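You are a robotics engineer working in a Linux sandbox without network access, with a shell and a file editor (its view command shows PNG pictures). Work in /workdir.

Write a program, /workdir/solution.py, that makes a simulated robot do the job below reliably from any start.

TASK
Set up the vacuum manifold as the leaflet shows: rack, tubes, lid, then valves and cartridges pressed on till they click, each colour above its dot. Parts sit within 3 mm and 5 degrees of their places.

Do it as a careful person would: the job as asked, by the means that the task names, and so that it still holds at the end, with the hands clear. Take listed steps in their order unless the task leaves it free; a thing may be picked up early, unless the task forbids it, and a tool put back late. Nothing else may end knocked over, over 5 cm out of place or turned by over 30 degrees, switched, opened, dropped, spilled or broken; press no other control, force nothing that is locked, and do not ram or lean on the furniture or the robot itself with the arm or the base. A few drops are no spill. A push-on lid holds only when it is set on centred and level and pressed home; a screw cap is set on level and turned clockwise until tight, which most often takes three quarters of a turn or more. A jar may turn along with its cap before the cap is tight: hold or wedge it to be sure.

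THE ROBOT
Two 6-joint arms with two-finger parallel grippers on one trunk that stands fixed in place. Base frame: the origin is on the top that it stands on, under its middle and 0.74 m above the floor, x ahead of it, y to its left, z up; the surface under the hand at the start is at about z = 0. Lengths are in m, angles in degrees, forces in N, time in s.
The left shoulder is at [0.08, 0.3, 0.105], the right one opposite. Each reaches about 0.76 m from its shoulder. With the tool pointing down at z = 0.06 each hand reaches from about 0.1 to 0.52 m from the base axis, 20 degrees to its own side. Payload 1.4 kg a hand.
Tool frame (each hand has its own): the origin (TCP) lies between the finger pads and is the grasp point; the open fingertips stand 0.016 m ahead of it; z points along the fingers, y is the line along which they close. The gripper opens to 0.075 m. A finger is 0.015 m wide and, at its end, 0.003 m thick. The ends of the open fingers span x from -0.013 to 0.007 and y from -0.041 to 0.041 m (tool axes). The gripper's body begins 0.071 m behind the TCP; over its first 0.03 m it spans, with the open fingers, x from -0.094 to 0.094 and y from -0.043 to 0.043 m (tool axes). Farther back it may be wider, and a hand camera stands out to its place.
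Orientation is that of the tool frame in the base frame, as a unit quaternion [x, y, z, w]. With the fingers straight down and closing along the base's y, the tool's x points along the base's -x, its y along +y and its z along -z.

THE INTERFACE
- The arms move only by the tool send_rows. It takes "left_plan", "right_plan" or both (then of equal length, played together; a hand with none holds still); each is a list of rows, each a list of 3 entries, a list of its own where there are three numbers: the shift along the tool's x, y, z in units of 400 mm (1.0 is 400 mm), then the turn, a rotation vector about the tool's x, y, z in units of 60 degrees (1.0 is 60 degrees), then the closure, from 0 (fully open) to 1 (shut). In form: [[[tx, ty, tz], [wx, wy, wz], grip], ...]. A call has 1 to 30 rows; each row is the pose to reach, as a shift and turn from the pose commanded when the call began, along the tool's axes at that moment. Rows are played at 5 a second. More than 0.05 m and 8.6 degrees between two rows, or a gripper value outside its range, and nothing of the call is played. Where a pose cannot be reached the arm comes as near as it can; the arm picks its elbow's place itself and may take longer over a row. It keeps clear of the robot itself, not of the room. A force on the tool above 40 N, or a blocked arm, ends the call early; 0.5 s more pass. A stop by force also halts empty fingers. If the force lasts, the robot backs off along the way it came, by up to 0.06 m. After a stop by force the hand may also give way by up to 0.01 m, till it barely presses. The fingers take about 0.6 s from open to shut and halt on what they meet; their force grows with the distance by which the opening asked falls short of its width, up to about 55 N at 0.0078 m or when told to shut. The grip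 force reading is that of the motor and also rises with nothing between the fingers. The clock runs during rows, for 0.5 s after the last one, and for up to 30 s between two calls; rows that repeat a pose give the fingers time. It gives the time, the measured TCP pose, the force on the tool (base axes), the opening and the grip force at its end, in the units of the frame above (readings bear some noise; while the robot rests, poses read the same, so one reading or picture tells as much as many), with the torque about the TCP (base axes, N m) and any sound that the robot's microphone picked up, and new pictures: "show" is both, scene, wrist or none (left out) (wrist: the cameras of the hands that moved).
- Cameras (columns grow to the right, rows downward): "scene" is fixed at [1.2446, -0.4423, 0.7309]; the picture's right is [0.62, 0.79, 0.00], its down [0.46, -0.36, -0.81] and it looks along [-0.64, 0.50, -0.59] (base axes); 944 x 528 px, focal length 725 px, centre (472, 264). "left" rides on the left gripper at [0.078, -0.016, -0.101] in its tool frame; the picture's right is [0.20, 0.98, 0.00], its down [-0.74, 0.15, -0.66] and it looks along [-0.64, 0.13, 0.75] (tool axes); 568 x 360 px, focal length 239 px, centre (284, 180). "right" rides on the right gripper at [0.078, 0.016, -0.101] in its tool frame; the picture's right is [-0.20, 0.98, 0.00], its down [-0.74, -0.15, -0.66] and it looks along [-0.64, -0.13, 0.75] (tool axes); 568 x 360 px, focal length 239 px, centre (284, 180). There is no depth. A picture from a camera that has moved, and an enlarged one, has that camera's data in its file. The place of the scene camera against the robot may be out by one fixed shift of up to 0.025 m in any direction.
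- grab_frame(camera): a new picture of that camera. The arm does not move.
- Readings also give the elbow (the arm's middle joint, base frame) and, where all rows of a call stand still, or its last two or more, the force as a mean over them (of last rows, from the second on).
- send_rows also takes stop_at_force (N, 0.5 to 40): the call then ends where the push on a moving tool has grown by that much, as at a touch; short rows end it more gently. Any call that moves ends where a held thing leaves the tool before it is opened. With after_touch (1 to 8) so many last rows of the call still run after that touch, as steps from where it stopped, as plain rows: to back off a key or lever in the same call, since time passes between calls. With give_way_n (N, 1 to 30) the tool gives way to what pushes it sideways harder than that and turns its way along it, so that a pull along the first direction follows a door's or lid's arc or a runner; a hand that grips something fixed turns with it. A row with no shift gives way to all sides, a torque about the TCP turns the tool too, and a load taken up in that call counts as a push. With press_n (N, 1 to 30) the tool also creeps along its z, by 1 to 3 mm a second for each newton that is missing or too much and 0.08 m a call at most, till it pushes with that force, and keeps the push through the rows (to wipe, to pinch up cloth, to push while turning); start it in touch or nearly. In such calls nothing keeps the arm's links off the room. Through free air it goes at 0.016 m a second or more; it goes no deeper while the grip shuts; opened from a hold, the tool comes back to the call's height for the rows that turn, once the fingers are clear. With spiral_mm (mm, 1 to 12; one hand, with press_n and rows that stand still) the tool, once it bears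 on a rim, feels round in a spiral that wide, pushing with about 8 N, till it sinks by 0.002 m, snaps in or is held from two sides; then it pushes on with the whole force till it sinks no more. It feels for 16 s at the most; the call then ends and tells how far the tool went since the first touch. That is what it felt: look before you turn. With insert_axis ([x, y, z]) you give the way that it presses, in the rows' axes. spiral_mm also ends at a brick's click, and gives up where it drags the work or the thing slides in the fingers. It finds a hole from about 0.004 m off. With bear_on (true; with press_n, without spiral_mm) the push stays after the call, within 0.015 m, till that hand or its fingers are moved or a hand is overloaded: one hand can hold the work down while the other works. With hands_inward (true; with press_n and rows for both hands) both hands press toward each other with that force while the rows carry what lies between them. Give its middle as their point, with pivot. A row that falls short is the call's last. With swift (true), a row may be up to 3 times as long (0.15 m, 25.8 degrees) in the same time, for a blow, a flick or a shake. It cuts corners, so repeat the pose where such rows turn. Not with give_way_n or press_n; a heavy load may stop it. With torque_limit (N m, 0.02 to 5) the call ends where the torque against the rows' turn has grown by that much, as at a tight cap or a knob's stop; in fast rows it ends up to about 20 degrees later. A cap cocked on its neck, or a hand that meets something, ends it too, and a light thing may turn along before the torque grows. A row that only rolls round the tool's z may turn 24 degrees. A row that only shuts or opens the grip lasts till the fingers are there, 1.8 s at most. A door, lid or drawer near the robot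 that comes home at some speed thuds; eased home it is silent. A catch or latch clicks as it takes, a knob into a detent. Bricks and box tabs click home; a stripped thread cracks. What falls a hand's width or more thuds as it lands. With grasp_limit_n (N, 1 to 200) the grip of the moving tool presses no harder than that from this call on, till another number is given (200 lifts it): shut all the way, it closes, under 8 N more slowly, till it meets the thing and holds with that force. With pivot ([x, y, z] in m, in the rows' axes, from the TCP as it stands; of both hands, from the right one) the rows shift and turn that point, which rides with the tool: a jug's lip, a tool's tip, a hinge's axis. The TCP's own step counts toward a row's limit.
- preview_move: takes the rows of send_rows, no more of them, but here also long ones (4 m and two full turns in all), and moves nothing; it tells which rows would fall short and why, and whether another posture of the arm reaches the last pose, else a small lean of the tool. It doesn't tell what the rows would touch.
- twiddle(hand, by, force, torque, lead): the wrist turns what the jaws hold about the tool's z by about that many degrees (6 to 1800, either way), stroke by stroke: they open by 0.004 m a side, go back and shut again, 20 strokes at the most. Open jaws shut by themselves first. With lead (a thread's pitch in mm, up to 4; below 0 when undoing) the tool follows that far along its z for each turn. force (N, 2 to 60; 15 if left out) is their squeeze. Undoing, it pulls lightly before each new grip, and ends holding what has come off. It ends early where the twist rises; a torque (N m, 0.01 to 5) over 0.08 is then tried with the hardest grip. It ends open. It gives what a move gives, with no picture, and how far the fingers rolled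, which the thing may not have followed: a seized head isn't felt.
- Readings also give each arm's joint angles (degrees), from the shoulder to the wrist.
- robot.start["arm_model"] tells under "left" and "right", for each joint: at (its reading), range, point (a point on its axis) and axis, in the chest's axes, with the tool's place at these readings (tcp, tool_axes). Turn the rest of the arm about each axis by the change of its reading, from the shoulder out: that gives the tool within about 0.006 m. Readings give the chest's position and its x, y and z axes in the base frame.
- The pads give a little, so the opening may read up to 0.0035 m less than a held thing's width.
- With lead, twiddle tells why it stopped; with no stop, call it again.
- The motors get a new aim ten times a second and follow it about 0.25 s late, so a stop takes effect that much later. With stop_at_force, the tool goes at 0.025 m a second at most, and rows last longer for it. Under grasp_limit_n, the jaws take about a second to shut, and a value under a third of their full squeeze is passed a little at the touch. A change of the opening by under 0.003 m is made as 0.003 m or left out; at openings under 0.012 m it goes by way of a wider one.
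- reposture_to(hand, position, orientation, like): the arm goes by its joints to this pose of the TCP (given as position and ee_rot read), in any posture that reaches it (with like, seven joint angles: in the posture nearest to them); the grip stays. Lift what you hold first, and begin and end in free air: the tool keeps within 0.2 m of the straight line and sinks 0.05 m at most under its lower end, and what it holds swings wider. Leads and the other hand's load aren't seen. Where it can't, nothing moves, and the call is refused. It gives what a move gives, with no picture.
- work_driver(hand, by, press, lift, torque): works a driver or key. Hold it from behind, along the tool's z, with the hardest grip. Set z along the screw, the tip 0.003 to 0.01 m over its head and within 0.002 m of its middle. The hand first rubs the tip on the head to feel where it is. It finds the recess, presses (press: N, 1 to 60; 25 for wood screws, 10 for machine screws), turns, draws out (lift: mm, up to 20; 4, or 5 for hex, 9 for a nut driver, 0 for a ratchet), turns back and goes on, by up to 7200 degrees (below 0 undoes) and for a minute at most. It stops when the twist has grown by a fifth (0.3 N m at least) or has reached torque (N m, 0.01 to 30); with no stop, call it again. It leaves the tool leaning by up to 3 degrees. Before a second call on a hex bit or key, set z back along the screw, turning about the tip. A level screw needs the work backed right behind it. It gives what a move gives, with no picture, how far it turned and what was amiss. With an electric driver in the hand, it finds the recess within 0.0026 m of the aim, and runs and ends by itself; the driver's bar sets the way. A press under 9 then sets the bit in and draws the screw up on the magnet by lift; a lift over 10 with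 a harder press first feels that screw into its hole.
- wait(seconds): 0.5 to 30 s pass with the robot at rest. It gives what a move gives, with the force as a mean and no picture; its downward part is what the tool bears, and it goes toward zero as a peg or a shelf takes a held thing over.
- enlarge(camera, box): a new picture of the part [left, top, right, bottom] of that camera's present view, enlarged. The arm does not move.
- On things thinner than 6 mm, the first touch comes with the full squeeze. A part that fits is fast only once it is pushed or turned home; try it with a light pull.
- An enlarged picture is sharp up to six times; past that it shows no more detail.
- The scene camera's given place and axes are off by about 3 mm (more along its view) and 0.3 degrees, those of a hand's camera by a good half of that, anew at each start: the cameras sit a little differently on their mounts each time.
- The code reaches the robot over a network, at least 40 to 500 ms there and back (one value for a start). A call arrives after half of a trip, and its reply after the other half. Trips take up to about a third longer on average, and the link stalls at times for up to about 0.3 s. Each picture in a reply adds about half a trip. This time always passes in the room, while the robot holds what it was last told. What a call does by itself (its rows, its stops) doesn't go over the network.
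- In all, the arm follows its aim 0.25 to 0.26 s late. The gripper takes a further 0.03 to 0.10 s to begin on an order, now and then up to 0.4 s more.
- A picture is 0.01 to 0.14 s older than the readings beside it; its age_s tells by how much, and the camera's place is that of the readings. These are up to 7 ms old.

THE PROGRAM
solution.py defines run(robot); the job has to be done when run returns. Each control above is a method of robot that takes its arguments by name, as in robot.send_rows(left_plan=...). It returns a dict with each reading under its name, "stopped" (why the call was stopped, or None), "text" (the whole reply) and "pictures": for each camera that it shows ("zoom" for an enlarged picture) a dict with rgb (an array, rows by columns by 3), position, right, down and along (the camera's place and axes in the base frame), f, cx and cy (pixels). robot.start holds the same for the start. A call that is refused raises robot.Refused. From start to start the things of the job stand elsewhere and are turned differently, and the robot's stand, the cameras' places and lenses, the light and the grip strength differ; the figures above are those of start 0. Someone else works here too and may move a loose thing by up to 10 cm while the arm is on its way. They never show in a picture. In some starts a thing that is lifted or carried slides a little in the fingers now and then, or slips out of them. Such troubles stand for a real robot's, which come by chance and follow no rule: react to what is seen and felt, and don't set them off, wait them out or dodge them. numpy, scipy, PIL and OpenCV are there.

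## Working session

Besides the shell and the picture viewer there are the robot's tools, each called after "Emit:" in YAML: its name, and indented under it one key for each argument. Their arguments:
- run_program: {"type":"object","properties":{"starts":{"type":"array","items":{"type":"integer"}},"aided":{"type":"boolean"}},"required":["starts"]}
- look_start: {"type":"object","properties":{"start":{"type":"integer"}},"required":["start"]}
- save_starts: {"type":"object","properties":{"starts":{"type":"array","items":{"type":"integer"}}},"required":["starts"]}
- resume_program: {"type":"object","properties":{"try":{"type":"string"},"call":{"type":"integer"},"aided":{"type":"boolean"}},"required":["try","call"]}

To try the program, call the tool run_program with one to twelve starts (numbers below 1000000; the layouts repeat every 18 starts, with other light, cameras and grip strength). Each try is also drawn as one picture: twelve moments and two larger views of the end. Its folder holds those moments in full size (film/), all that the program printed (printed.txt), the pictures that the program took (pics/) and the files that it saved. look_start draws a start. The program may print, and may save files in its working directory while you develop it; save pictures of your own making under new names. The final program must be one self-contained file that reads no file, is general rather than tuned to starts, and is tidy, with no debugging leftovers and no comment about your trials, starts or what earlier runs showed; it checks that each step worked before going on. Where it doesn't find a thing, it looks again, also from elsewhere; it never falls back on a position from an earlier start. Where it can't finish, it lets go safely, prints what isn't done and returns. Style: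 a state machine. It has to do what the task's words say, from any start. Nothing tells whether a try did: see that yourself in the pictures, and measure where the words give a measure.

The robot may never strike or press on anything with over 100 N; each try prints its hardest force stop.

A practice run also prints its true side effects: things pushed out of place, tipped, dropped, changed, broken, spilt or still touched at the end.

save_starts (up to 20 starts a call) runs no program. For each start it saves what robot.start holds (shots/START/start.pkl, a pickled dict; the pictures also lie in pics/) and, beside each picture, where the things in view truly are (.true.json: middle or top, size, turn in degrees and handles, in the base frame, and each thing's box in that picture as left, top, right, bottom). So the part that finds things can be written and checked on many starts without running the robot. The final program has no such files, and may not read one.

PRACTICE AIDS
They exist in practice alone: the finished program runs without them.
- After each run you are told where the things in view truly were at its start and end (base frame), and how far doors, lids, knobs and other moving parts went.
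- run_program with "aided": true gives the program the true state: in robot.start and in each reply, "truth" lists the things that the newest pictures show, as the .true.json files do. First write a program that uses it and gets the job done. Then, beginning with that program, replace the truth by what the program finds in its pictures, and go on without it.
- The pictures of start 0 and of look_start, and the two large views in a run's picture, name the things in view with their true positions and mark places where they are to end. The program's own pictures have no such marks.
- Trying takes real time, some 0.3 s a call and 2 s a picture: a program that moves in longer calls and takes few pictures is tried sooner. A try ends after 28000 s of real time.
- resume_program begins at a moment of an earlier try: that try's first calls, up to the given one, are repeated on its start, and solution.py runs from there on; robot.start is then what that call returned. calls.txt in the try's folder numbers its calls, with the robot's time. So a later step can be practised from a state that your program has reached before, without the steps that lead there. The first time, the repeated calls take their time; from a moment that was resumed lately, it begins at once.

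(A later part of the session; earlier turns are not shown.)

```bash
cd /workdir && cat src/70_arms.py src/75_eyes.py
```

```text
# ---------------------------------------------------------------------------------------------
# Driving the arms
# ---------------------------------------------------------------------------------------------

WIDEST = 75 * MM
MASS = {"rack": 0.12, "lid": 0.18}


class Setback(Exception):
    """A step didn't work out."""


class Stopped(Setback):
    """The robot stopped a move of an arm."""

    def __init__(self, arm, reason):
        super().__init__(f"the {arm.hand} arm {reason}")
        self.arm = arm


def between(first, second, count):
    """Poses that lead evenly from one pose to another."""
    return first @ nudge(np.linspace(0, 1, count + 1)[1:, None] * twist_of(inverse(first) @ second))


class Arm:
    """One arm.  Its joints are soft and they stick, so each is commanded ahead of where it is to be: by
    what friction takes, which is learnt as the arm moves, and by what a load or a wanted push takes."""

    FRICTION = np.array([0.27, 0.45, 0.3, 0.45, 0.5, 0.4]) * DEG
    FRICTION_BY_LOAD = np.array([0.0, 0.083, 0.08, 0.25, 0.25, 0.25]) * DEG
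    SAG = np.array([0.0, 0.2, 0.15, 0.0, 0.0, 0.0]) * DEG
    EASED = 0.6
    CHOICES = np.array(list(itertools.product((False, True), repeat=6)))

    def __init__(self, robot, world, hand, random):
        self.robot, self.world, self.hand, self.random = robot, world, hand, random
        self.linkage, self.frame = world.arms[hand], world.hands[hand]
        self.command, self.command_known, self.closure = self.linkage.read, False, 0.0
        self.leads, self.clicked, self.trail = np.zeros((3, 6)), False, None

    def tool(self):
        return self.frame.pose()

    def opening(self):
        return self.world.openings[self.hand]

    def held(self):
        return self.world.held_by(self.hand)

    def note(self, reply):
        self.world.take_reading(reply)
        sounds = re.findall("snap|click|pop", str(reply.get("heard")))
        self.clicked = sounds[-1] != "pop" if sounds else self.clicked
        if reply["stopped"]:
            self.command, self.command_known = self.linkage.read, False
            raise Stopped(self, reply["stopped"])

    def fix_command(self):
        """Rows count from the commanded pose, which no reading tells; this sets it outright."""
        joints = np.clip(self.linkage.read - self.SAG, JOINT_LOW + DEG, JOINT_HIGH - DEG)
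        pose = tool_pose(self.hand, joints)
        self.note(self.robot.reposture_to(hand=self.hand, position=pose[:3, 3].tolist(),
                                          orientation=Rotation.from_matrix(pose[:3, :3]).as_quat().tolist()))
        self.command, self.command_known = joints, True

    def send(self, commands, **options):
        """Plays commanded postures, a row each, with more rows put in where a step is too long."""
        if not self.command_known:
            self.fix_command()
        steps = [self.command]
        for command in np.clip(commands, JOINT_LOW, JOINT_HIGH):
            step = twist_of(inverse(tool_pose(self.hand, steps[-1])) @ tool_pose(self.hand, command))
            length = max(norm(step[:3]) / 0.046, norm(step[3:]) / (8 * DEG)) / (3 if options.get("swift") else 1)
            steps += list(np.linspace(steps[-1], command, int(length) + 2)[1:])
        for part in np.array_split(steps[1:], (len(steps) + 28) // 30):
            twists = twist_of(inverse(tool_pose(self.hand, self.command)) @ tool_pose(self.hand, part))
            rows = [[(twist[:3] / 0.4).tolist(), (twist[3:] / (60 * DEG)).tolist(), self.closure] for twist in twists]
            reply = self.robot.send_rows(**{self.hand + "_plan": rows}, **options)
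            self.command = part[-1]
            self.note(reply)

    def centred(self, readings, push=np.zeros(3)):
        """The commands that hold readings without any help from friction, and friction's hold either way."""
        held, tools, twists = self.held(), tool_pose(self.hand, readings), joint_twists(self.hand, readings)
        torques = force_torques(twists, tools[..., :3, 3], push)
        if held:
            torques = force_torques(twists, carry(tools @ held.local, held.centre), push + 9.81 * MASS.get(held.kind, 0) * UP)
        friction = self.FRICTION + self.FRICTION_BY_LOAD * np.abs(weight_torques(self.hand, readings) - torques)
        return readings - self.SAG + torques / STIFFNESS, friction

    def follow(self, postures, free_air=True):
        """Moves through true postures, a row each.  In free air the strain is then eased, so that nothing creeps."""
        if (joint_margin(postures) < -2 * DEG).any():
            raise Setback(f"a pose is out of the {self.hand} arm's reach")
        linkage, start, each = self.linkage, self.linkage.read, np.arange(6)
        readings = start + linkage.reading_for(postures) - linkage.reading_for(linkage.joints())
        (commands, frictions), way, turned = self.centred(readings), np.zeros(6, int), start
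        strain = np.clip(self.command - self.centred(start)[0], -self.EASED * frictions[0], self.EASED * frictions[0])
        for k, friction in enumerate(frictions):
            ahead = readings[min(k + 2, len(readings) - 1)] if not k else readings[k]
            way = np.where(np.abs(ahead - turned) > 0.05 * DEG, np.sign(ahead - turned).astype(int), way)
            turned = np.where(way * (readings[k] - turned) > 0, readings[k], turned)
            lead = np.where(way, way * friction + self.leads[way, each], strain)
            commands[k] += lead
        self.trail = np.vstack([linkage.joints(), postures])
        eased = commands[-1] - (1 - self.EASED) * lead * np.abs(way)
        self.send(np.vstack([commands, commands[-1], commands[-1], eased] if free_air else [commands, commands[-1]]))
        if free_air:
            self.leads[way, each] += 0.5 * np.abs(way) * np.clip(readings[-1] - linkage.read, -0.5 * DEG, 0.5 * DEG)
            self.leads = np.clip(self.leads, -1.5 * DEG, 1.5 * DEG)

    def travel_to(self, goal):
        """Goes to a true posture on a free path."""
        if joint_margin(goal) < 0:
            raise Setback(f"a pose is out of the {self.hand} arm's reach")
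        path = find_path(self.world, self.hand, goal, self.random)
        if path is None:
            raise Setback(f"the {self.hand} arm has no free path")
        postures, stride = [], 0.03 if self.held() else 0.04
        for start, end in itertools.pairwise([self.linkage.joints()] + path):
            share = np.linspace(0, 1, int(travel(start, end) / stride) + 4)[1:, None]
            postures += list(start + (end - start) * (share - np.sin(2 * np.pi * share) / 8))
        self.follow(np.array(postures))

    def glide(self, *tools, stride=8 * MM, free_air=True):
        """Moves the tool on straight lines through poses."""
        legs = [between(first, second, int(norm(second[:3, 3] - first[:3, 3]) / stride) + 1)
                for first, second in itertools.pairwise((self.tool(),) + tools)]
        self.follow(self.world.joints_for(self.hand, np.concatenate(legs)), free_air)

    def settle(self, tool, point, tolerance, tries=5):
        """Brings the tool to a pose in free air, with as few joints as will do.  The tolerance is that of
        the place of a point (in the tool's frame) and of the turn.  Gives the miss as a share of it."""
        for left in range(tries, -1, -1):
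            axes, joints = shift(*carry(tool, point)), self.linkage.joints()
            miss = twist_of(inverse(axes) @ tool @ inverse(self.tool()) @ axes) / tolerance
            if norm(miss) < 1 or not left:
                return norm(miss)
            effects = (adjoint(inverse(axes)) @ joint_twists(self.hand, joints) / tolerance[:, None]) * self.CHOICES[:, None]
            moves = np.linalg.pinv(effects) @ miss
            scatter = norm(norm(np.swapaxes(effects, 1, 2)) * (0.05 * DEG + np.minimum(0.08 * np.abs(moves), 0.15 * DEG)))
            costs = np.hypot(norm((effects @ moves[..., None])[..., 0] - miss), scatter)
            self.follow(joints + moves[1 + costs[1:].argmin()] * np.array([[0.6], [1.0]]))

    def press(self, force):
        """Gives a short, firm push straight down, while every joint stays where it is."""
        forces = np.append(np.arange(0, min(force, 20), 4.5), force)
        readings = np.tile(self.linkage.read, (len(forces), 1))
        commands, frictions = self.centred(readings, -forces[:, None] * UP)
        commands += np.clip(commands - commands[0], -frictions, frictions)
        self.send(np.vstack([commands[1], commands[1:], commands[-2::-1]]), swift=True)

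    def set_opening(self, opening, **options):
        self.closure = float(np.clip(1 - opening / WIDEST, 0, 1))
        self.send([self.command] * 2, **options)

    def feel_around(self, tool, axes, radius, twist):
        """Circles outward around a pose, and twists to and fro about the upright through some axes' origin."""
        share, centre = np.linspace(0.2, 1, 16), shift(*axes[:3, 3])
        angle = 5 * np.pi * share
        circle = flat(radius * share * np.cos(angle), radius * share * np.sin(angle), 0.0, twist * share * np.sin(1.4 * angle))
        self.follow(self.world.joints_for(self.hand, centre @ circle @ inverse(centre) @ tool), free_air=False)

    def back_off(self):
        """Goes a little way back along the last move."""
        trail = self.trail[travel(self.trail, self.linkage.joints()).argmin()::-1]
        self.follow(trail[:1 + np.count_nonzero(np.cumsum(travel(trail[:-1], trail[1:])) < 0.08)], free_air=False)

    def let_go(self, opening, way):
        """Takes the strain off the joints, opens the fingers and draws back."""
        self.send([self.centred(self.linkage.read)[0]])
        self.set_opening(opening)
        self.glide(shift(*way) @ self.tool())


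# ---------------------------------------------------------------------------------------------
# Looking
# ---------------------------------------------------------------------------------------------

def skeleton(world, hand, joints):
    """Points along the middle of an arm and its hand."""
    links = link_poses(hand, joints)
    in_tool = np.array([(0, 0, 0), (-0.044, 0, -0.078), (-0.044, 0, -0.166), world.cameras[hand].local[:3, 3]])
    return np.concatenate([carry(links[1], LINKS[1:2] / 2), carry(links[2], np.linspace(0, LINKS[2], 4)), carry(links[-1], in_tool)], -2)


def arms_apart(world, hand, joints):
    """Whether postures of an arm keep well away from the other arm as it stands."""
    others = skeleton(world, other(hand), world.arms[other(hand)].joints())
    return norm(skeleton(world, hand, joints)[..., None, :] - others).min((-1, -2)) > 0.17


class Eyes:
    """Takes pictures, and finds places to take them from."""

    def __init__(self, robot, world, random):
        self.robot, self.world, self.random = robot, world, random
        self.lenses = {camera: Lens(robot.start["pictures"][camera]) for camera in world.cameras}
        self.bench_colours = {camera: [] for camera in world.cameras}

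    def view(self, camera, picture):
        """Each camera's colours are balanced on the bench in its first pictures."""
        colours, usual = self.bench_colours[camera], PAINT_RGB[PAINT["bench"]]
        if len(colours) < 3 and (colour := bench_colour(picture["rgb"])) is not None:
            colours.append(colour)
        return View(camera, picture, usual / np.median(colours or [usual], 0))

    def whole(self, camera):
        return self.view(camera, self.robot.grab_frame(camera=camera)["pictures"][camera])

    def close_up(self, camera, point, span):
        """A view that is about `span` wide around a point."""
        lens = self.lenses[camera]
        lens.pose = self.world.cameras[camera].pose()
        half = lens.size / 2 * np.clip(span * lens.scale(point) / lens.size[0], 1 / 6, 1)
        if half[0] > 0.4 * lens.size[0]:
            return self.whole(camera)
        middle = np.clip(lens.project(point), half, lens.size - half)
        box = [int(edge) for edge in (*(middle - half), *(middle + half))]
        return self.view(camera, self.robot.enlarge(camera=camera, box=box)["pictures"]["zoom"])

    def share_seen(self, camera, points, pose=None):
        """The share of some points that a camera sees, where it is or from a pose."""
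        world, lens = self.world, self.lenses[camera]
        shapes = world.shapes(camera) if pose is None else world.still_shapes() + world.arm_shapes(other(camera))
        lens.pose = world.cameras[camera].pose() if pose is None else pose
        eye = lens.pose[:3, 3]
        hits = Hits(shapes, eye, unit(points - eye))
        clear = (hits.depth > norm(points - eye) - 12 * MM) * np.where(hits.veils[PAINT["glass"]] < norm(points - eye), 0.7, 1)
        return (clear * lens.inside(lens.project(points), 10)).mean()

    def lookout(self, hand, points):
        """A posture from which a hand's camera shows some points, from a side that the other cameras lack."""
        world, middle, now = self.world, points.mean(0), self.world.arms[hand].joints()

        def across(pose):
            line = unit(middle - pose[..., :3, 3])
            return np.eye(3) - line[..., None] * line[..., None, :]

        known = 0.1 * np.eye(3) + sum(self.share_seen(camera, points) ** 2 * across(world.cameras[camera].pose())
                                      for camera in ("scene", other(hand)))
        drawn = self.random.uniform((-70, -45, 30, -40, -75, -110), (35, 45, 150, 82, 75, 110), (12000, 6))
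        joints = np.vstack([now, mirrored(hand, drawn)])
        cameras = world.tool_at(hand, joints) @ world.cameras[hand].local
        seen, bones = carry(inverse(cameras), middle), skeleton(world, hand, joints)
        good = (np.abs(seen[:, 0]) < 0.7 * seen[:, 2]) & (seen[:, 1] > -0.5 * seen[:, 2]) & (seen[:, 1] < -0.3 * seen[:, 2])
        good &= (norm(seen) < 0.5) & (norm(seen) > 0.22) & arms_apart(world, hand, joints)
        good &= (bones[..., 2].min(1) > 0.14) & (bones[..., 1].max(1) < 0.45) & (bones[..., 0].max(1) < 0.7)
        good &= (norm(bones - middle).min(1) > 0.18) & (cameras[:, 2, 3] - middle[2] > 0.3 * norm(seen))
        costs = 0.8 * travel(now, joints) + 3 * norm(seen) + 0.5 * (np.arange(len(joints)) > 0)
        best = min(np.flatnonzero(good)[:60], default=0, key=lambda k: costs[k] + np.trace(
            np.linalg.inv(known + self.share_seen(hand, points, cameras[k]) ** 2 * across(cameras[k]))))
        return joints[best]
```

```bash
cd /workdir && cat src/10_geometry.py src/20_shapes.py
```

```text
"""Sets up a vacuum manifold: rack, tubes, lid, valves and cartridges.

The program keeps a solid model of the bench.  Every picture is matched against that model, and
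one Kalman filter turns the matches into the places of the things, the errors of the cameras and
the errors of the arms.  Grasps and paths are searched in the same model.  A state machine takes
the parts in the leaflet's order and checks each one before it goes on.
Units are metres, radians and newtons; poses are 4 x 4 matrices.
"""
import collections
import functools
import itertools
import re

import cv2
import numpy as np
from scipy import ndimage
from scipy.sparse.csgraph import dijkstra
from scipy.spatial import ConvexHull, cKDTree
from scipy.spatial.transform import Rotation

MM = 0.001
DEG = np.pi / 180
UP = np.array([0.0, 0.0, 1.0])


# ---------------------------------------------------------------------------------------------
# Poses
# ---------------------------------------------------------------------------------------------

def turn(axis, angle):
    """Rotation(s) about a coordinate axis, as poses."""
    angle = np.asarray(angle, float)
    pose = np.zeros(angle.shape + (4, 4))
    i, j = (axis + 1) % 3, (axis + 2) % 3
    pose[..., axis, axis] = pose[..., 3, 3] = 1
    pose[..., i, i] = pose[..., j, j] = np.cos(angle)
    pose[..., j, i] = np.sin(angle)
    pose[..., i, j] = -pose[..., j, i]
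    return pose


def shift(x=0.0, y=0.0, z=0.0):
    """Translation(s), as poses."""
    x, y, z = np.broadcast_arrays(x, y, z)
    pose = np.zeros(x.shape + (4, 4)) + np.eye(4)
    pose[..., 0, 3], pose[..., 1, 3], pose[..., 2, 3] = x, y, z
    return pose


def inverse(pose):
    out = np.zeros(pose.shape)
    out[..., :3, :3] = np.swapaxes(pose[..., :3, :3], -1, -2)
    out[..., :3, 3:] = -out[..., :3, :3] @ pose[..., :3, 3:]
    out[..., 3, 3] = 1
    return out


def carry(pose, points):
    """Points (n x 3, or one) of a frame, expressed in its parent."""
    points = np.asarray(points)
    if points.ndim == 1:
        return pose[..., :3, :3] @ points + pose[..., :3, 3]
    return points @ np.swapaxes(pose[..., :3, :3], -1, -2) + pose[..., None, :3, 3]


def nudge(twist):
    """Pose(s) from a shift and a rotation vector."""
    twist = np.asarray(twist, float)
    pose = shift(twist[..., 0], twist[..., 1], twist[..., 2])
    pose[..., :3, :3] = Rotation.from_rotvec(twist[..., 3:]).as_matrix()
    return pose


def twist_of(pose):
    return np.concatenate([pose[..., :3, 3], Rotation.from_matrix(pose[..., :3, :3]).as_rotvec()], -1)


def adjoint(pose):
    """Maps twists of a frame to twists of its parent."""
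    out = np.zeros((6, 6))
    out[:3, :3] = out[3:, 3:] = pose[:3, :3]
    out[:3, 3:] = np.cross(pose[:3, 3], pose[:3, :3].T).T
    return out


def norm(vectors):
    return np.sqrt(np.einsum("...i,...i->...", vectors, vectors))


def unit(vectors):
    return vectors / np.maximum(norm(vectors), 1e-12)[..., None]


def is_near(first, second, distance, angle):
    off = twist_of(inverse(first) @ second)
    return norm(off[:3]) < distance and norm(off[3:]) < angle


def yaw_of(pose):
    return np.arctan2(pose[..., 1, 0], pose[..., 0, 0])


def lean_of(pose):
    return np.arccos(np.clip(pose[..., 2, 2], -1, 1))


def flat(x, y, z, yaw):
    return shift(x, y, z) @ turn(2, yaw)


def ring(axis, count):
    """Unit vectors spread evenly around an axis."""
    angle = (np.arange(count) * 2 * np.pi / count)[:, None]
    first = unit(np.cross(axis, (1.0, 0.1, 0.2)))
    return np.cos(angle) * first + np.sin(angle) * np.cross(axis, first)


def grid(*axes):
    """All combinations of the values, one array an axis."""
    return [a.ravel() for a in np.meshgrid(*axes, indexing="ij")]


# ---------------------------------------------------------------------------------------------
# Arm kinematics (joint angles are counted alike for both arms)
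# ---------------------------------------------------------------------------------------------

SIDES = {"left": 1, "right": -1}
SHOULDER = {hand: np.array([0.06, 0.3 * side, 0.105]) for hand, side in SIDES.items()}
JOINT_AXES = (2, 1, 1, 1, 0, 2)
LINKS = np.array([[0.02, 0, 0], [0, 0, 0.264], [-0.06, 0, 0.245], [0, 0, 0.074], [0, 0, 0],
                  [0.044, 0, 0.1664]])
JOINT_LOW = np.array([-148, -88, 2, -88, -88, -118]) * DEG
JOINT_HIGH = np.array([148, 118, 175, 88, 88, 118]) * DEG
STRETCHED = np.arctan2(-LINKS[2, 0], LINKS[2, 2])
LINK_MASSES = (0.0, 1.47, 0.98, 0.47, 0.40, 0.55)
LINK_CENTRES = np.array([[0, 0, 0], [0, 0, 0.13], [-0.054, 0, 0.122], [-0.05, 0, 0.058],
                         [0, 0, 0.004], [0, 0, 0.075]])


def other(hand):
    return "left" if hand == "right" else "right"


def mirrored(hand, degrees):
    """A posture that is given for the left arm in degrees, for either arm."""
    return np.asarray(degrees) * DEG * np.where([1, 0, 0, 0, 1, 1], SIDES[hand], 1)


def link_poses(hand, joints):
    """Poses of the six links and of the tool."""
    pose, poses = shift(*SHOULDER[hand]), []
    for k, axis in enumerate(JOINT_AXES):
        poses.append(pose @ turn(axis, joints[..., k]))
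        pose = poses[-1] @ shift(*LINKS[k])
    return poses + [pose]


def tool_pose(hand, joints):
    return link_poses(hand, joints)[-1]


def solve_joints(hand, pose):
    """Joint angles for tool pose(s); NaN beyond the arm's length.  Ranges are not checked."""
    wrist = carry(pose, -LINKS[5]) - SHOULDER[hand]
    swing = np.arctan2(wrist[..., 1], wrist[..., 0])
    in_plane = turn(2, -swing) @ pose
    side = -np.arcsin(np.clip(in_plane[..., 1, 2], -1, 1))
    pitch = np.arctan2(in_plane[..., 0, 2], in_plane[..., 2, 2]) % (2 * np.pi)
    out = np.hypot(wrist[..., 0], wrist[..., 1]) - LINKS[0, 0] - LINKS[3, 2] * np.sin(pitch)
    high = wrist[..., 2] - LINKS[3, 2] * np.cos(pitch)
    upper, fore = norm(LINKS[1]), norm(LINKS[2])
    cosine = (out ** 2 + high ** 2 - upper ** 2 - fore ** 2) / (2 * upper * fore)
    bend = np.arccos(np.where(np.abs(cosine) <= 1, cosine, np.nan))
    lift = np.arctan2(out, high) - np.arctan2(fore * np.sin(bend), upper + fore * np.cos(bend))
    elbow = bend + STRETCHED
    roll = yaw_of(turn(0, -side) @ turn(1, -pitch) @ in_plane)
    return np.stack([swing, lift, elbow, pitch - lift - elbow, side, roll], -1)


def joint_twists(hand, joints):
    """Twist of the tool about the base origin for each joint (6 x 6, a column a joint)."""
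    poses = link_poses(hand, joints)
    axes = np.stack([poses[k][..., :3, axis] for k, axis in enumerate(JOINT_AXES)], -2)
    points = np.stack([pose[..., :3, 3] for pose in poses[:6]], -2)
    return np.swapaxes(np.concatenate([np.cross(points, axes), axes], -1), -1, -2)


def force_torques(twists, point, force):
    """Torques that a force at a point puts on the joints."""
    wrench = np.concatenate(np.broadcast_arrays(force, np.cross(point, force)), -1)
    return np.einsum("...i,...ij->...j", wrench, twists)


def weight_torques(hand, joints):
    """Torques that the arm's own weight puts on the joints."""
    poses, twists = link_poses(hand, joints), joint_twists(hand, joints)
    return sum(force_torques(twists, carry(poses[k], centre), -9.81 * mass * UP) * (np.arange(6) <= k)
               for k, (mass, centre) in enumerate(zip(LINK_MASSES, LINK_CENTRES)))


# ---------------------------------------------------------------------------------------------
# Solid models (dimensions in mm)
# ---------------------------------------------------------------------------------------------

COLOURS = ("red", "yellow", "green", "blue")
PAINTS = {  # colour of a face that looks up, in a picture balanced on the bench; opacity
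    "unknown": ((110, 95, 60), 1), "bench": ((165, 185, 100), 1), "dark": ((54, 54, 39), 1),
    "grey": ((135, 131, 90), 1), "white": ((222, 204, 132), 1), "red": ((170, 42, 20), 1),
    "yellow": ((210, 174, 14), 1), "green": ((44, 120, 38), 1), "blue": ((44, 72, 98), 1),
    "hand": ((62, 56, 38), 1), "milky": ((188, 170, 100), 1), "paper": ((205, 188, 125), 1),
    "shade": ((80, 77, 50), 1), "glass": ((112, 125, 68), 0.45), "clear": ((215, 200, 130), 0.25)}
PAINT = {name: k for k, name in enumerate(PAINTS)}
PAINT_RGB = np.array([rgb for rgb, _ in PAINTS.values()], float)
PAINT_OPACITY = np.array([opacity for _, opacity in PAINTS.values()], float)


class Hull:
    """A convex solid.  Its lines (start, end, radius) are the edges that pictures are matched on."""

    def __init__(self, corners, paint, lines=(), hard=True):
        self.corners = corners = np.array(corners, float) * MM
        hull = ConvexHull(corners)
        self.triangles = corners[hull.simplices]
        self.planes = self.faces = np.unique(hull.equations.round(7), axis=0)
        self.centre = (corners.min(0) + corners.max(0)) / 2
        self.reach = norm(corners - self.centre).max()
        self.paint, self.hard = PAINT[paint], hard
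        self.lines = [(np.array(a) * MM, np.array(b) * MM, radius * MM) for a, b, radius in lines]
        self.circles = []

    def hit(self, origin, rays):
        """Distance along each ray to the solid (inf for a miss) and the normal there."""
        slope = rays @ self.faces[:, :3].T
        slope[np.abs(slope) < 1e-12] = 1e-12
        reach = -(self.faces[:, :3] @ origin + self.faces[:, 3]) / slope
        entries = np.where(slope < 0, reach, -np.inf)
        near, far = entries.max(1), np.where(slope > 0, reach, np.inf).min(1)
        return np.where((near < far) & (near > 0), near, np.inf), self.faces[entries.argmax(1), :3]

    def distance(self, points):
        return (points @ self.planes[:, :3].T + self.planes[:, 3]).max(-1)

    def skin(self, spacing):
        points = []
        for triangle in self.triangles:
            count = int(norm(triangle - np.roll(triangle, 1, 0)).max() / spacing) + 1
            u, v = np.triu_indices(count + 1)
            points += list(np.column_stack([u, v - u, count - v]) @ triangle / count)
        touching = (np.abs(points @ self.planes[:, :3].T + self.planes[:, 3]) < 0.01 * MM).sum(1)
        return np.array(points)[np.argsort(-touching, kind="stable")]


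class Box(Hull):
    def __init__(self, x, y, z, paint, bevel=0.0, traced=True, hard=True):
        spans = [(-s, s) if np.isscalar(s) else s for s in (x, y, z)]
        core = np.array(list(itertools.product(*[(a + bevel, b - bevel) for a, b in spans])))
        lines = [(core[i], core[i | bit], bevel) for i in range(8) for bit in (1, 2, 4) if not i & bit]
        super().__init__(list(itertools.product(*spans)), paint, lines if traced else (), hard)
        self.half = np.ptp(spans, axis=1) * MM / 2
        if bevel:
            normals = unit(np.array([n for n in itertools.product((-1.0, 0.0, 1.0), repeat=3) if n.count(0) == 1]))
            offsets = ((core @ normals.T).max(0) + bevel) * MM
            self.faces = np.vstack([self.planes, np.column_stack([normals, -offsets])])

    def distance(self, points):
        beyond = np.abs(points - self.centre) - self.half
        return norm(np.maximum(beyond, 0)) + np.minimum(beyond.max(-1), 0)


class Rod:
    """A cylinder between two points."""

    def __init__(self, start, end, radius, paint, traced=True, hard=True):
        start, end = np.array(start, float) * MM, np.array(end, float) * MM
        self.centre, self.axis = (start + end) / 2, unit(end - start)
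        self.half, self.radius = norm(end - start) / 2, radius * MM
        self.reach = np.hypot(self.half, self.radius)
        self.paint, self.hard = PAINT[paint], hard
        thick = self.half > 0.3 * MM
        self.lines = [(start, end, self.radius)] if traced and thick else []
        self.circles = [(point, self.axis, self.radius) for point in (end, start)[:1 + thick] if traced]

    def hit(self, origin, rays):
        origin = origin - self.centre
        height, climb = origin @ self.axis, rays @ self.axis
        climb[np.abs(climb) < 1e-12] = 1e-12
        start, drift = origin - height * self.axis, rays - climb[:, None] * self.axis
        a, b = (drift ** 2).sum(1) + 1e-15, drift @ start
        square = b ** 2 - a * (start @ start - self.radius ** 2)
        root = np.sqrt(np.maximum(square, 0))
        cap, wall = (-np.sign(climb) * self.half - height) / climb, (-b - root) / a
        near = np.maximum(cap, wall)
        far = np.minimum((np.sign(climb) * self.half - height) / climb, (root - b) / a)
        normal = np.where((cap > wall)[:, None], -np.sign(climb)[:, None] * self.axis,
                          (start + wall[:, None] * drift) / self.radius)
        return np.where((square > 0) & (near < far) & (near > 0), near, np.inf), normal

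    def distance(self, points):
        points = points - self.centre
        height = points @ self.axis
        radial = np.sqrt(np.maximum((points ** 2).sum(-1) - height ** 2, 0)) - self.radius
        axial = np.abs(height) - self.half
        return np.hypot(np.maximum(radial, 0), np.maximum(axial, 0)) + np.minimum(np.maximum(radial, axial), 0)

    def skin(self, spacing):
        heights = np.linspace(-self.half, self.half, int(2 * self.half / spacing) + 2)
        around = self.radius * ring(self.axis, max(int(2 * np.pi * self.radius / spacing), 4))
        return np.vstack([self.centre + height * self.axis + around for height in np.roll(heights, 1)])


def skin_points(solids, spacing):
    """Points on the hard solids' surfaces, about so far apart; corners and edges come first."""
    points = np.vstack([solid.skin(spacing) for solid in solids if solid.hard])
    kept = np.ones(len(points), bool)
    for first, second in sorted(cKDTree(points).query_pairs(0.65 * spacing)):
        kept[second] &= not kept[first]
    return points[kept]


def post(x, y, low, high, radius, paint, **options):
    return Rod((x, y, low), (x, y, high), radius, paint, **options)


def disc(x, y, z, radius, paint, traced=True):
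    return post(x, y, z, z + 0.05, radius, paint, traced=traced, hard=False)


PORT_X = {colour: (k - 1.5) * 44 * MM for k, colour in enumerate(COLOURS)}
SLOT_X = (np.arange(4) - 1.5) * 52 * MM
SLOT_Y = {"valve": -62 * MM, "cartridge": 0.0, "tube": 62 * MM}
RAIL_TOP = {"valve": 20 * MM, "cartridge": 36 * MM, "tube": 46 * MM}
BOARD_TOP = 8 * MM
TANK_FLOOR, TANK_RIM = 12 * MM, 124 * MM
RACK_FLOOR, RACK_DECK = 4 * MM, 60 * MM
LID_SEAT, LID_TOP = 25.5 * MM, 53 * MM
TIP = 8 * MM
LENGTH = {"tube": 100 * MM, "valve": 29 * MM, "cartridge": 74 * MM}


def stand_shape(_):
    solids = [Box(110, 95, (0, 8), "dark", 2)]
    for kind, hole in (("valve", 3.5), ("cartridge", 8.5), ("tube", 8.9)):
        y, top = SLOT_Y[kind] / MM, RAIL_TOP[kind] / MM
        solids.append(Box(100, (y - 15, y + 15), (8, top - 0.05), "shade"))
        solids.append(Box(100, (y - 15, y + 15), (top - 0.05, top), "grey", traced=False, hard=False))
        solids += [disc(x / MM, y, top, hole, "dark", traced=kind != "tube") for x in SLOT_X]
    return solids


def board_shape(_):
    return [Box(115, 115, (0, 8), "dark", 2)]


def leaflet_shape(_):
    sheet = [(x, y + back, z) for x in (-208, 208) for y, z in ((0, 0), (155, 260)) for back in (0, 4)]
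    prop = [(x, y, z) for x in (-208, 208) for y, z in ((10, 0), (180, 0), (180, 3), (12, 3))]
    return [Hull(sheet, "paper"), Hull(prop, "unknown")]


def tank_shape(_):
    solids = [Box(108, 52, (0, 12), "dark", 2.5),
              Box(96, (-46.3, -46), (17, 41), "white", traced=False, hard=False),
              Box(96, (-46, -45.8), (17, 41), "unknown", traced=False, hard=False),
              Rod((126, -8, 85), (126, 8, 85), 20, "hand"),
              Rod((126, -8.05, 85), (126, -8, 85), 17.5, "white", traced=False, hard=False),
              Rod((102, 0, 52), (154, 0, 52), 7, "unknown", traced=False)]
    for side in (-1, 1):
        solids.append(Box(102, sorted((38 * side, 46 * side)), (12, 124), "glass", traced=False))
        solids.append(Box(sorted((94 * side, 102 * side)), 38, (12, 124), "glass", traced=False))
    return solids + [Rod((x / MM, -46.1, 29), (x / MM, -46.4, 29), 9, colour, traced=False, hard=False)
                     for colour, x in PORT_X.items()]


def rack_shape(_):
    solids = [Box(92.5, 36.5, (0, 4), "white", 1.5), Box(91, 18, (15, 20), "white"),
              Box(91, 18, (55, 60), "white"), Box(8, 6, (60, 98), "white", 2)]
    solids += [post(x, y, 4, 55, 3, "white") for x in (-84, 84) for y in (-12, 12)]
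    return solids + [disc(x / MM, 0, z, 10.5, "unknown", traced=False) for x in PORT_X.values() for z in (20, 60)]


def lid_shape(_):
    solids = [Box(104, 48, (28, 36), "white", 2), Box(86, 14, (36, 53), "white"),
              Box(102, 46, (25.5, 28), "dark", traced=False)]
    solids += [post(x, y, 0, 28, 3.5, "unknown", traced=False) for x in (-89.5, 89.5) for y in (-33, 33)]
    for colour, x in PORT_X.items():
        solids += [disc(x / MM, 0, 53, 12, colour), disc(x / MM, 0, 53.05, 5, "white")]
    return solids


def tube_shape(colour):
    return [post(0, 0, 74.5, 100, 8, colour), post(0, 0, 0, 74.5, 8, "clear", traced=False)]


def valve_shape(colour):
    return [post(0, 0, 8, 29, 8, colour), post(0, 0, 0, 8, 2.2, "white", traced=False)]


def cartridge_shape(colour):
    return [post(0, 0, 51.5, 72.5, 7.8, colour), post(0, 0, 72.5, 74, 10.7, colour),
            post(0, 0, 30, 51.5, 7.7, "milky"), post(0, 0, 12, 30, 7.7, "white"),
            post(0, 0, 0, 12, 2.2, "white", traced=False)]


SHAPES = {"stand": stand_shape, "leaflet": leaflet_shape, "board": board_shape, "tank": tank_shape,
          "rack": rack_shape, "lid": lid_shape, "tube": tube_shape, "valve": valve_shape,
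          "cartridge": cartridge_shape}


def finger_shape(side):
    """A finger in the tool frame, with its pad in the plane y = 0."""
    def wedge(outline):
        return Hull([(x, side * y, z) for x, z, thick in outline for y in (0, thick)], "hand")
    return [wedge([(3.5, 18, 3), (-7, 18, 3), (6.5, -10, 9), (-33, -10, 9)]),
            wedge([(6.5, -10, 9), (-33, -10, 9), (6.5, -48, 23), (-68, -48, 23)]),
            wedge([(6.5, -48, 23), (-68, -48, 23), (-92, -56, 23), (6.5, -72, 23), (-92, -72, 23)])]


def hand_shape(side):
    return [Box((-92, 5), 48, (-92, -64), "hand", traced=False),
            post(-44, 0, -200, -92, 31, "hand", traced=False),
            Rod((-20, 5 * side, -135), (86, 17 * side, -112), 7, "hand", traced=False)]


FINGER_SHAPES = {side: finger_shape(side) for side in (-1, 1)}
HAND_SHAPES = {hand: hand_shape(-side) for hand, side in SIDES.items()}
CAMERA_SHAPE = [Box(12, 12, (-24, -1), "hand", traced=False)]
LINK_SHAPES = [
    [post(0, 0, -105, 0, 45, "unknown", traced=False), Rod((20, -50, 0), (20, 50, 0), 42, "unknown", traced=False)],
    [post(0, 0, 0, 264, 42, "unknown", traced=False), Rod((0, -50, 264), (0, 50, 264), 42, "unknown", traced=False)],
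    [Rod((-60, 0, 10), (-60, 0, 245), 38, "unknown", traced=False),
     Rod((0, 0, 0), (-60, 0, 40), 38, "unknown", traced=False),
     Rod((-60, -42, 245), (-60, 42, 245), 36, "unknown", traced=False)],
    [Rod((-100, 0, 74), (-30, 0, 74), 36, "unknown", traced=False),
     Rod((0, 0, 0), (-70, 0, 60), 38, "unknown", traced=False)]]
FIXTURE_SHAPE = [post(0, 0, 0, 75, 52, "unknown", traced=False), post(0, 0, 75, 900, 25, "unknown", traced=False),
                 Box((22, 98), (198, 402), (0, 22), "unknown", traced=False),
                 Box((22, 98), (-402, -198), (0, 22), "unknown", traced=False),
                 Box((-100, 1150), (420, 440), (0, 52), "unknown", traced=False)]
```

```bash
cd /workdir && cat src/40_world.py
```

```text
# ---------------------------------------------------------------------------------------------
# The world model and its filter
# ---------------------------------------------------------------------------------------------

def spread(shifts_mm, turns_deg):
    return np.concatenate([np.broadcast_to(shifts_mm, 3) * MM, np.broadcast_to(turns_deg, 3) * DEG])


class Frame:
    """A pose relative to a parent frame, with six error states in the filter."""

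    def __init__(self, world, parent=None, local=np.eye(4), sigma=np.zeros(6)):
        self.world, self.parent, self.local = world, parent, local
        self.states = world.new_states(sigma)
        world.frames.append(self)

    def pose(self):
        error = self.world.error[self.states]
        local = self.local @ nudge(error) if error.any() else self.local
        return local if self.parent is None else self.parent.pose() @ local

    def jacobian(self):
        """Twist about the base origin for each error state."""
        out = np.zeros((6, len(self.world.error))) if self.parent is None else self.parent.jacobian()
        out[:, self.states] = adjoint(self.pose())
        return out

    def loosen(self, sigma, axes=None):
        """Adds an uncertainty, given in the frame's own axes or in those of a pose."""
        mapping = np.eye(6) if axes is None else adjoint(inverse(self.pose()) @ axes)
        self.world.covariance[self.states, self.states] += (mapping * sigma ** 2) @ mapping.T


class Thing(Frame):
    """A thing of the job.  Its `sureness` is the evidence so far that it isn't the other way round."""

    def __init__(self, world, kind, colour=None):
        super().__init__(world)
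        self.kind, self.colour, self.known, self.fitted, self.sureness = kind, colour, False, False, 0.0
        self.name = f"{colour} {kind}" if colour else kind
        self.solids = SHAPES[kind](colour)
        self.skin = skin_points(self.solids, 5 * MM if colour else 12 * MM)
        self.centre = (self.skin.min(0) + self.skin.max(0)) / 2
        self.reach = norm(self.skin - self.centre).max()
        self.aspects = Aspects([(self, np.eye(4), self.solids)], self.centre, self.reach)

    def middle(self):
        return carry(self.pose(), self.centre)

    def band(self):
        """The middle of a part's coloured band."""
        return carry(self.pose(), self.solids[0].centre)

    def lineage(self):
        """The thing, what it sits on, and so on."""
        return [self] + (self.parent.lineage() if isinstance(self.parent, Thing) else [])

    def family(self):
        """The thing and all that sits on it."""
        return [thing for thing in self.world.everything if self in thing.lineage() and (thing.known or thing is self)]

    def regroup(self):
        """From now on the thing is searched for together with what sits on it."""
        shapes = [(thing, inverse(self.pose()) @ thing.pose(), thing.solids) for thing in self.family()]
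        self.aspects = Aspects(shapes, self.centre, self.reach)

    def put(self, pose, sigma, parent=None, axes=None):
        """Sets it at a pose, with an uncertainty in the base's axes about its middle (or in given axes)."""
        self.parent, self.known = parent or self.world.bench, True
        self.local = inverse(self.parent.pose()) @ pose
        self.world.fade(self.states, 0.0)
        self.loosen(sigma, shift(*self.middle()) if axes is None else axes)


class Linkage:
    """An arm as it truly stands: its foot is off, and each joint has an offset and a give under load."""

    PRIOR = np.array([1.2, 1.2, 1.2, 2.5, 2.5, 2.5, 0.01, 0.1, 0.1, 0.7, 1.5, 1.0]) * DEG

    def __init__(self, world, hand, joints):
        self.world, self.hand, self.read = world, hand, joints
        self.foot = Frame(world, None, shift(*SHOULDER[hand]), spread((6, 4, 3), (0.4, 1.0, 0.1)))
        self.states, self.values = world.new_states(self.PRIOR), np.zeros(len(self.PRIOR))
        self.loads = weight_torques(hand, joints)

    def set_reading(self, joints):
        self.read, self.loads = joints, weight_torques(self.hand, joints)

    def misreading(self, loads):
        values = self.values + self.world.error[self.states]
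        return values[:6] + values[6:] * loads

    def joints(self):
        return self.read + self.misreading(self.loads)

    def reading_for(self, joints):
        return joints - self.misreading(weight_torques(self.hand, joints))

    def displacement(self):
        return self.foot.pose() @ shift(*-SHOULDER[self.hand])

    def links(self, joints):
        return list(self.displacement() @ np.array(link_poses(self.hand, joints)))

    def pose(self):
        return self.displacement() @ tool_pose(self.hand, self.joints())

    def jacobian(self):
        out = self.foot.jacobian()
        twists = adjoint(self.displacement()) @ joint_twists(self.hand, self.joints())
        out[:, self.states] = np.hstack([twists, twists * self.loads])
        return out


def picture_pose(picture):
    pose = shift(*picture["position"])
    pose[:3, :3] = Rotation.from_matrix(np.array([picture[k] for k in ("right", "down", "along")]).T).as_matrix()
    return pose


def read_joints(reply, hand):
    """Joint angles from a reply, sharpened by its finer readings of the tool's and elbow's places."""
    a, side = np.array(reply[hand + "_joint angles"]) * DEG, SIDES[hand]
    joints = np.array([-side * a[0], a[1], a[3], a[4], -side * (a[5] - np.pi / 2), -side * a[6]])
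    poses, twists = link_poses(hand, joints), joint_twists(hand, joints)
    rows, misses = [np.eye(6) / (0.04 * DEG)], [np.zeros(6)]
    for key, link in (("_position", 6), ("_elbow", 2)):
        point = poses[link][:3, 3]
        rows.append((twists[:3] + np.cross(twists[3:].T, point).T) * (np.arange(6) < link) / (0.1 * MM))
        misses.append((reply[hand + key] - point) / (0.1 * MM))
    return joints + np.linalg.lstsq(np.vstack(rows), np.concatenate(misses), rcond=None)[0]


class World:
    """Where everything is, and how sure that is."""

    HAND_SLACK = spread(1.2, 0.3)

    def __init__(self, start):
        self.error, self.covariance, self.frames = np.zeros(0), np.zeros((0, 0)), []
        self.bench = Frame(self, None, shift(0.3), spread((25, 25, 0), (0, 0, 1)))
        self.cameras = {"scene": Frame(self, None, picture_pose(start["pictures"]["scene"]), spread(14, 0.35))}
        self.arms, self.hands, self.openings = {}, {}, {}
        for hand in SIDES:
            self.arms[hand] = Linkage(self, hand, read_joints(start, hand))
            self.hands[hand] = Frame(self, self.arms[hand], np.eye(4), self.HAND_SLACK)
            mount = inverse(self.hands[hand].pose()) @ picture_pose(start["pictures"][hand])
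            self.cameras[hand] = Frame(self, self.hands[hand], mount, spread((1.2, 1.2, 2), 0.2))
        self.large = [Thing(self, kind) for kind in ("stand", "tank", "lid", "rack", "leaflet", "board")]
        self.stand, self.tank, self.lid, self.rack, self.leaflet, self.board = self.large
        self.parts = {(kind, colour): Thing(self, kind, colour)
                      for kind in ("tube", "cartridge", "valve") for colour in COLOURS}
        self.everything = self.large + list(self.parts.values())
        self.take_reading(start)

    def new_states(self, sigma):
        count = len(sigma)
        self.error, self.covariance = np.pad(self.error, (0, count)), np.pad(self.covariance, (0, count))
        self.covariance[-count:, -count:] = np.diag(sigma ** 2)
        return slice(len(self.error) - count, len(self.error))

    def fade(self, states, keep):
        self.covariance[states] *= keep
        self.covariance[:, states] *= keep

    def take_reading(self, reply):
        """Follows the arms.  What the arm's model leaves unexplained is forgotten as the arm moves on."""
        for hand, arm in self.arms.items():
            joints, frame = read_joints(reply, hand), self.hands[hand]
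            keep = np.exp(-np.sqrt(np.abs(joints - arm.read).max() / (80 * DEG)))
            frame.local = nudge(keep * twist_of(frame.local))
            self.fade(frame.states, keep)
            frame.loosen(self.HAND_SLACK * np.sqrt(1 - keep ** 2))
            arm.set_reading(joints)
            self.openings[hand] = reply[hand + "_gripper_width"]

    def things(self):
        return [thing for thing in self.everything if all(link.known for link in thing.lineage())]

    def held_by(self, hand):
        return next((thing for thing in self.things() if thing.parent is self.hands[hand]), None)

    def in_hand(self, thing):
        return thing.parent in self.hands.values()

    def tool_at(self, hand, joints):
        return self.arms[hand].links(joints)[-1] @ self.hands[hand].local

    def joints_for(self, hand, tool):
        """True joint angles for true tool pose(s)."""
        return solve_joints(hand, inverse(self.arms[hand].displacement()) @ tool @ inverse(self.hands[hand].local))

    def arm_shapes(self, hand, joints=None):
        arm = self.arms[hand]
        tool = self.hands[hand].pose() if joints is None else self.tool_at(hand, joints)
        links = arm.links(arm.joints() if joints is None else joints)
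        shapes = [(hand, pose, solids) for pose, solids in zip(links, LINK_SHAPES)]
        shapes += [(hand, tool @ shift(y=side * self.openings[hand] / 2), FINGER_SHAPES[side]) for side in (-1, 1)]
        return shapes + [(hand, tool, HAND_SHAPES[hand]), (hand, tool @ self.cameras[hand].local, CAMERA_SHAPE)]

    def still_shapes(self, without=()):
        shapes = [(thing, thing.pose(), thing.solids) for thing in self.things() if thing not in without]
        return shapes + [(None, np.eye(4), FIXTURE_SHAPE)]

    def obstacles(self, without=None):
        """The still shapes, with things that are lost from sight where they last were."""
        lost = [thing for thing in self.everything if thing.parent and thing not in self.things() + [without]]
        return self.still_shapes([without]) + [(thing, thing.pose(), thing.solids) for thing in lost]

    def shapes(self, camera=None):
        """All that is in the model, but for the body of a hand's own camera."""
        arms = [self.arm_shapes(hand)[:-1 if hand == camera else None] for hand in SIDES]
        return self.still_shapes() + arms[0] + arms[1]

    def relative_jacobian(self, frame, reference, axes):
        """Twist of a frame against another, in the axes of a pose, for each error state."""
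        return adjoint(inverse(axes)) @ (frame.jacobian() - reference.jacobian())

    def doubt(self, frame, reference, axes):
        """Covariance of a frame against another, in the axes of a pose."""
        jacobian = self.relative_jacobian(frame, reference, axes)
        return jacobian @ self.covariance @ jacobian.T

    def edge_equations(self, outline, things, reach_mm):
        """Normal equations of one view's edges, and for each thing how many edges fit, of how many."""
        view, camera = outline.view, self.cameras[outline.view.camera]
        view.pose, camera_jacobian = camera.pose(), camera.jacobian()
        information, pull, tally = np.zeros_like(self.covariance), np.zeros_like(self.error), {}
        owned = {things[index]: outline.shape == index for index in np.unique(outline.shape)}
        for thing, own in owned.items():
            outline.points[own] = carry(thing.pose(), outline.local[own])
        seen = carry(inverse(view.pose), outline.points)
        reach = np.clip(reach_mm * MM * outline.scale, 1.5 + reach_mm / 2, 40)
        miss = outline.match(view.pixels(seen), reach)
        found, miss = np.isfinite(miss), np.nan_to_num(miss)
        slope = np.column_stack([outline.normal, -(outline.normal * seen[:, :2]).sum(1) / seen[:, 2]])
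        slope = (slope * view.focal / seen[:, 2:]) @ view.pose[:3, :3].T
        rows = np.hstack([slope, np.cross(outline.points, slope)])
        sigma = np.hypot(0.4, 0.25 * MM * outline.scale)
        _, group, size = np.unique(outline.group, return_inverse=True, return_counts=True)
        weight = found / (1 + (miss / np.maximum(1.5 * sigma, reach / 3)) ** 2) ** 2
        weight /= sigma ** 2 * (1 + size[group] / 3)
        for thing, own in owned.items():
            jacobian = thing.jacobian() - camera_jacobian
            weighted = rows[own].T * weight[own]
            information += jacobian.T @ (weighted @ rows[own]) @ jacobian
            pull += jacobian.T @ (weighted @ miss[own])
            tally[thing] = np.array([(found & (np.abs(miss) < 2.2 * sigma))[own].sum(), own.sum()])
        return information, pull, tally

    def fit(self, views, reaches=(6, 4, 3, 2, 1.5, 1), only=None):
        """Matches the known things' edges in present views, and tallies them by view and thing.
        Nothing is kept until `accept` is called."""
        things = self.things()
        for step, reach in enumerate(reaches):
            if step in (0, len(reaches) // 2):
                self.aim(views)
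                outlines = [Outline(view, self.shapes(view.camera), only or things) for view in views]
            information, pull = np.zeros_like(self.covariance), np.zeros_like(self.error)
            tally = {view: {} for view in views}
            for outline in outlines:
                if len(outline.local):
                    more_information, more_pull, tally[outline.view] = self.edge_equations(outline, things, reach)
                    information, pull = information + more_information, pull + more_pull
            posterior = np.linalg.solve(np.eye(len(pull)) + self.covariance @ information, self.covariance)
            self.error = posterior @ (pull + information @ self.error)
        self.aim(views)
        return (posterior + posterior.T) / 2, tally

    def aim(self, views):
        for view in views:
            view.pose = self.cameras[view.camera].pose()

    def accept(self, posterior):
        """Moves the error states into the poses and values that they belong to."""
        self.covariance = posterior
        for frame in self.frames:
            frame.local = frame.local @ nudge(self.error[frame.states])
        for arm in self.arms.values():
            arm.values = arm.values + self.error[arm.states]
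        self.error[:] = 0

    def guess(self, views, error=0.0):
        self.error[:] = error
        self.aim(views)

    def mark(self):
        """The filter's state, to go back to."""
        return (self.covariance.copy(), {frame: (frame.parent, frame.local) for frame in self.frames},
                {arm: arm.values for arm in self.arms.values()})

    def rewind(self, mark, kept=()):
        """Goes back to a mark, but for some frames.  Gives what was learnt since, as error states."""
        learnt, self.covariance = np.zeros_like(self.error), mark[0].copy()
        for frame, (parent, local) in mark[1].items():
            if frame not in kept:
                learnt[frame.states] = twist_of(inverse(local) @ frame.local)
                frame.parent, frame.local = parent, local
        for arm, values in mark[2].items():
            learnt[arm.states], arm.values = arm.values - values, values
        self.error[:] = 0
        return learnt
```

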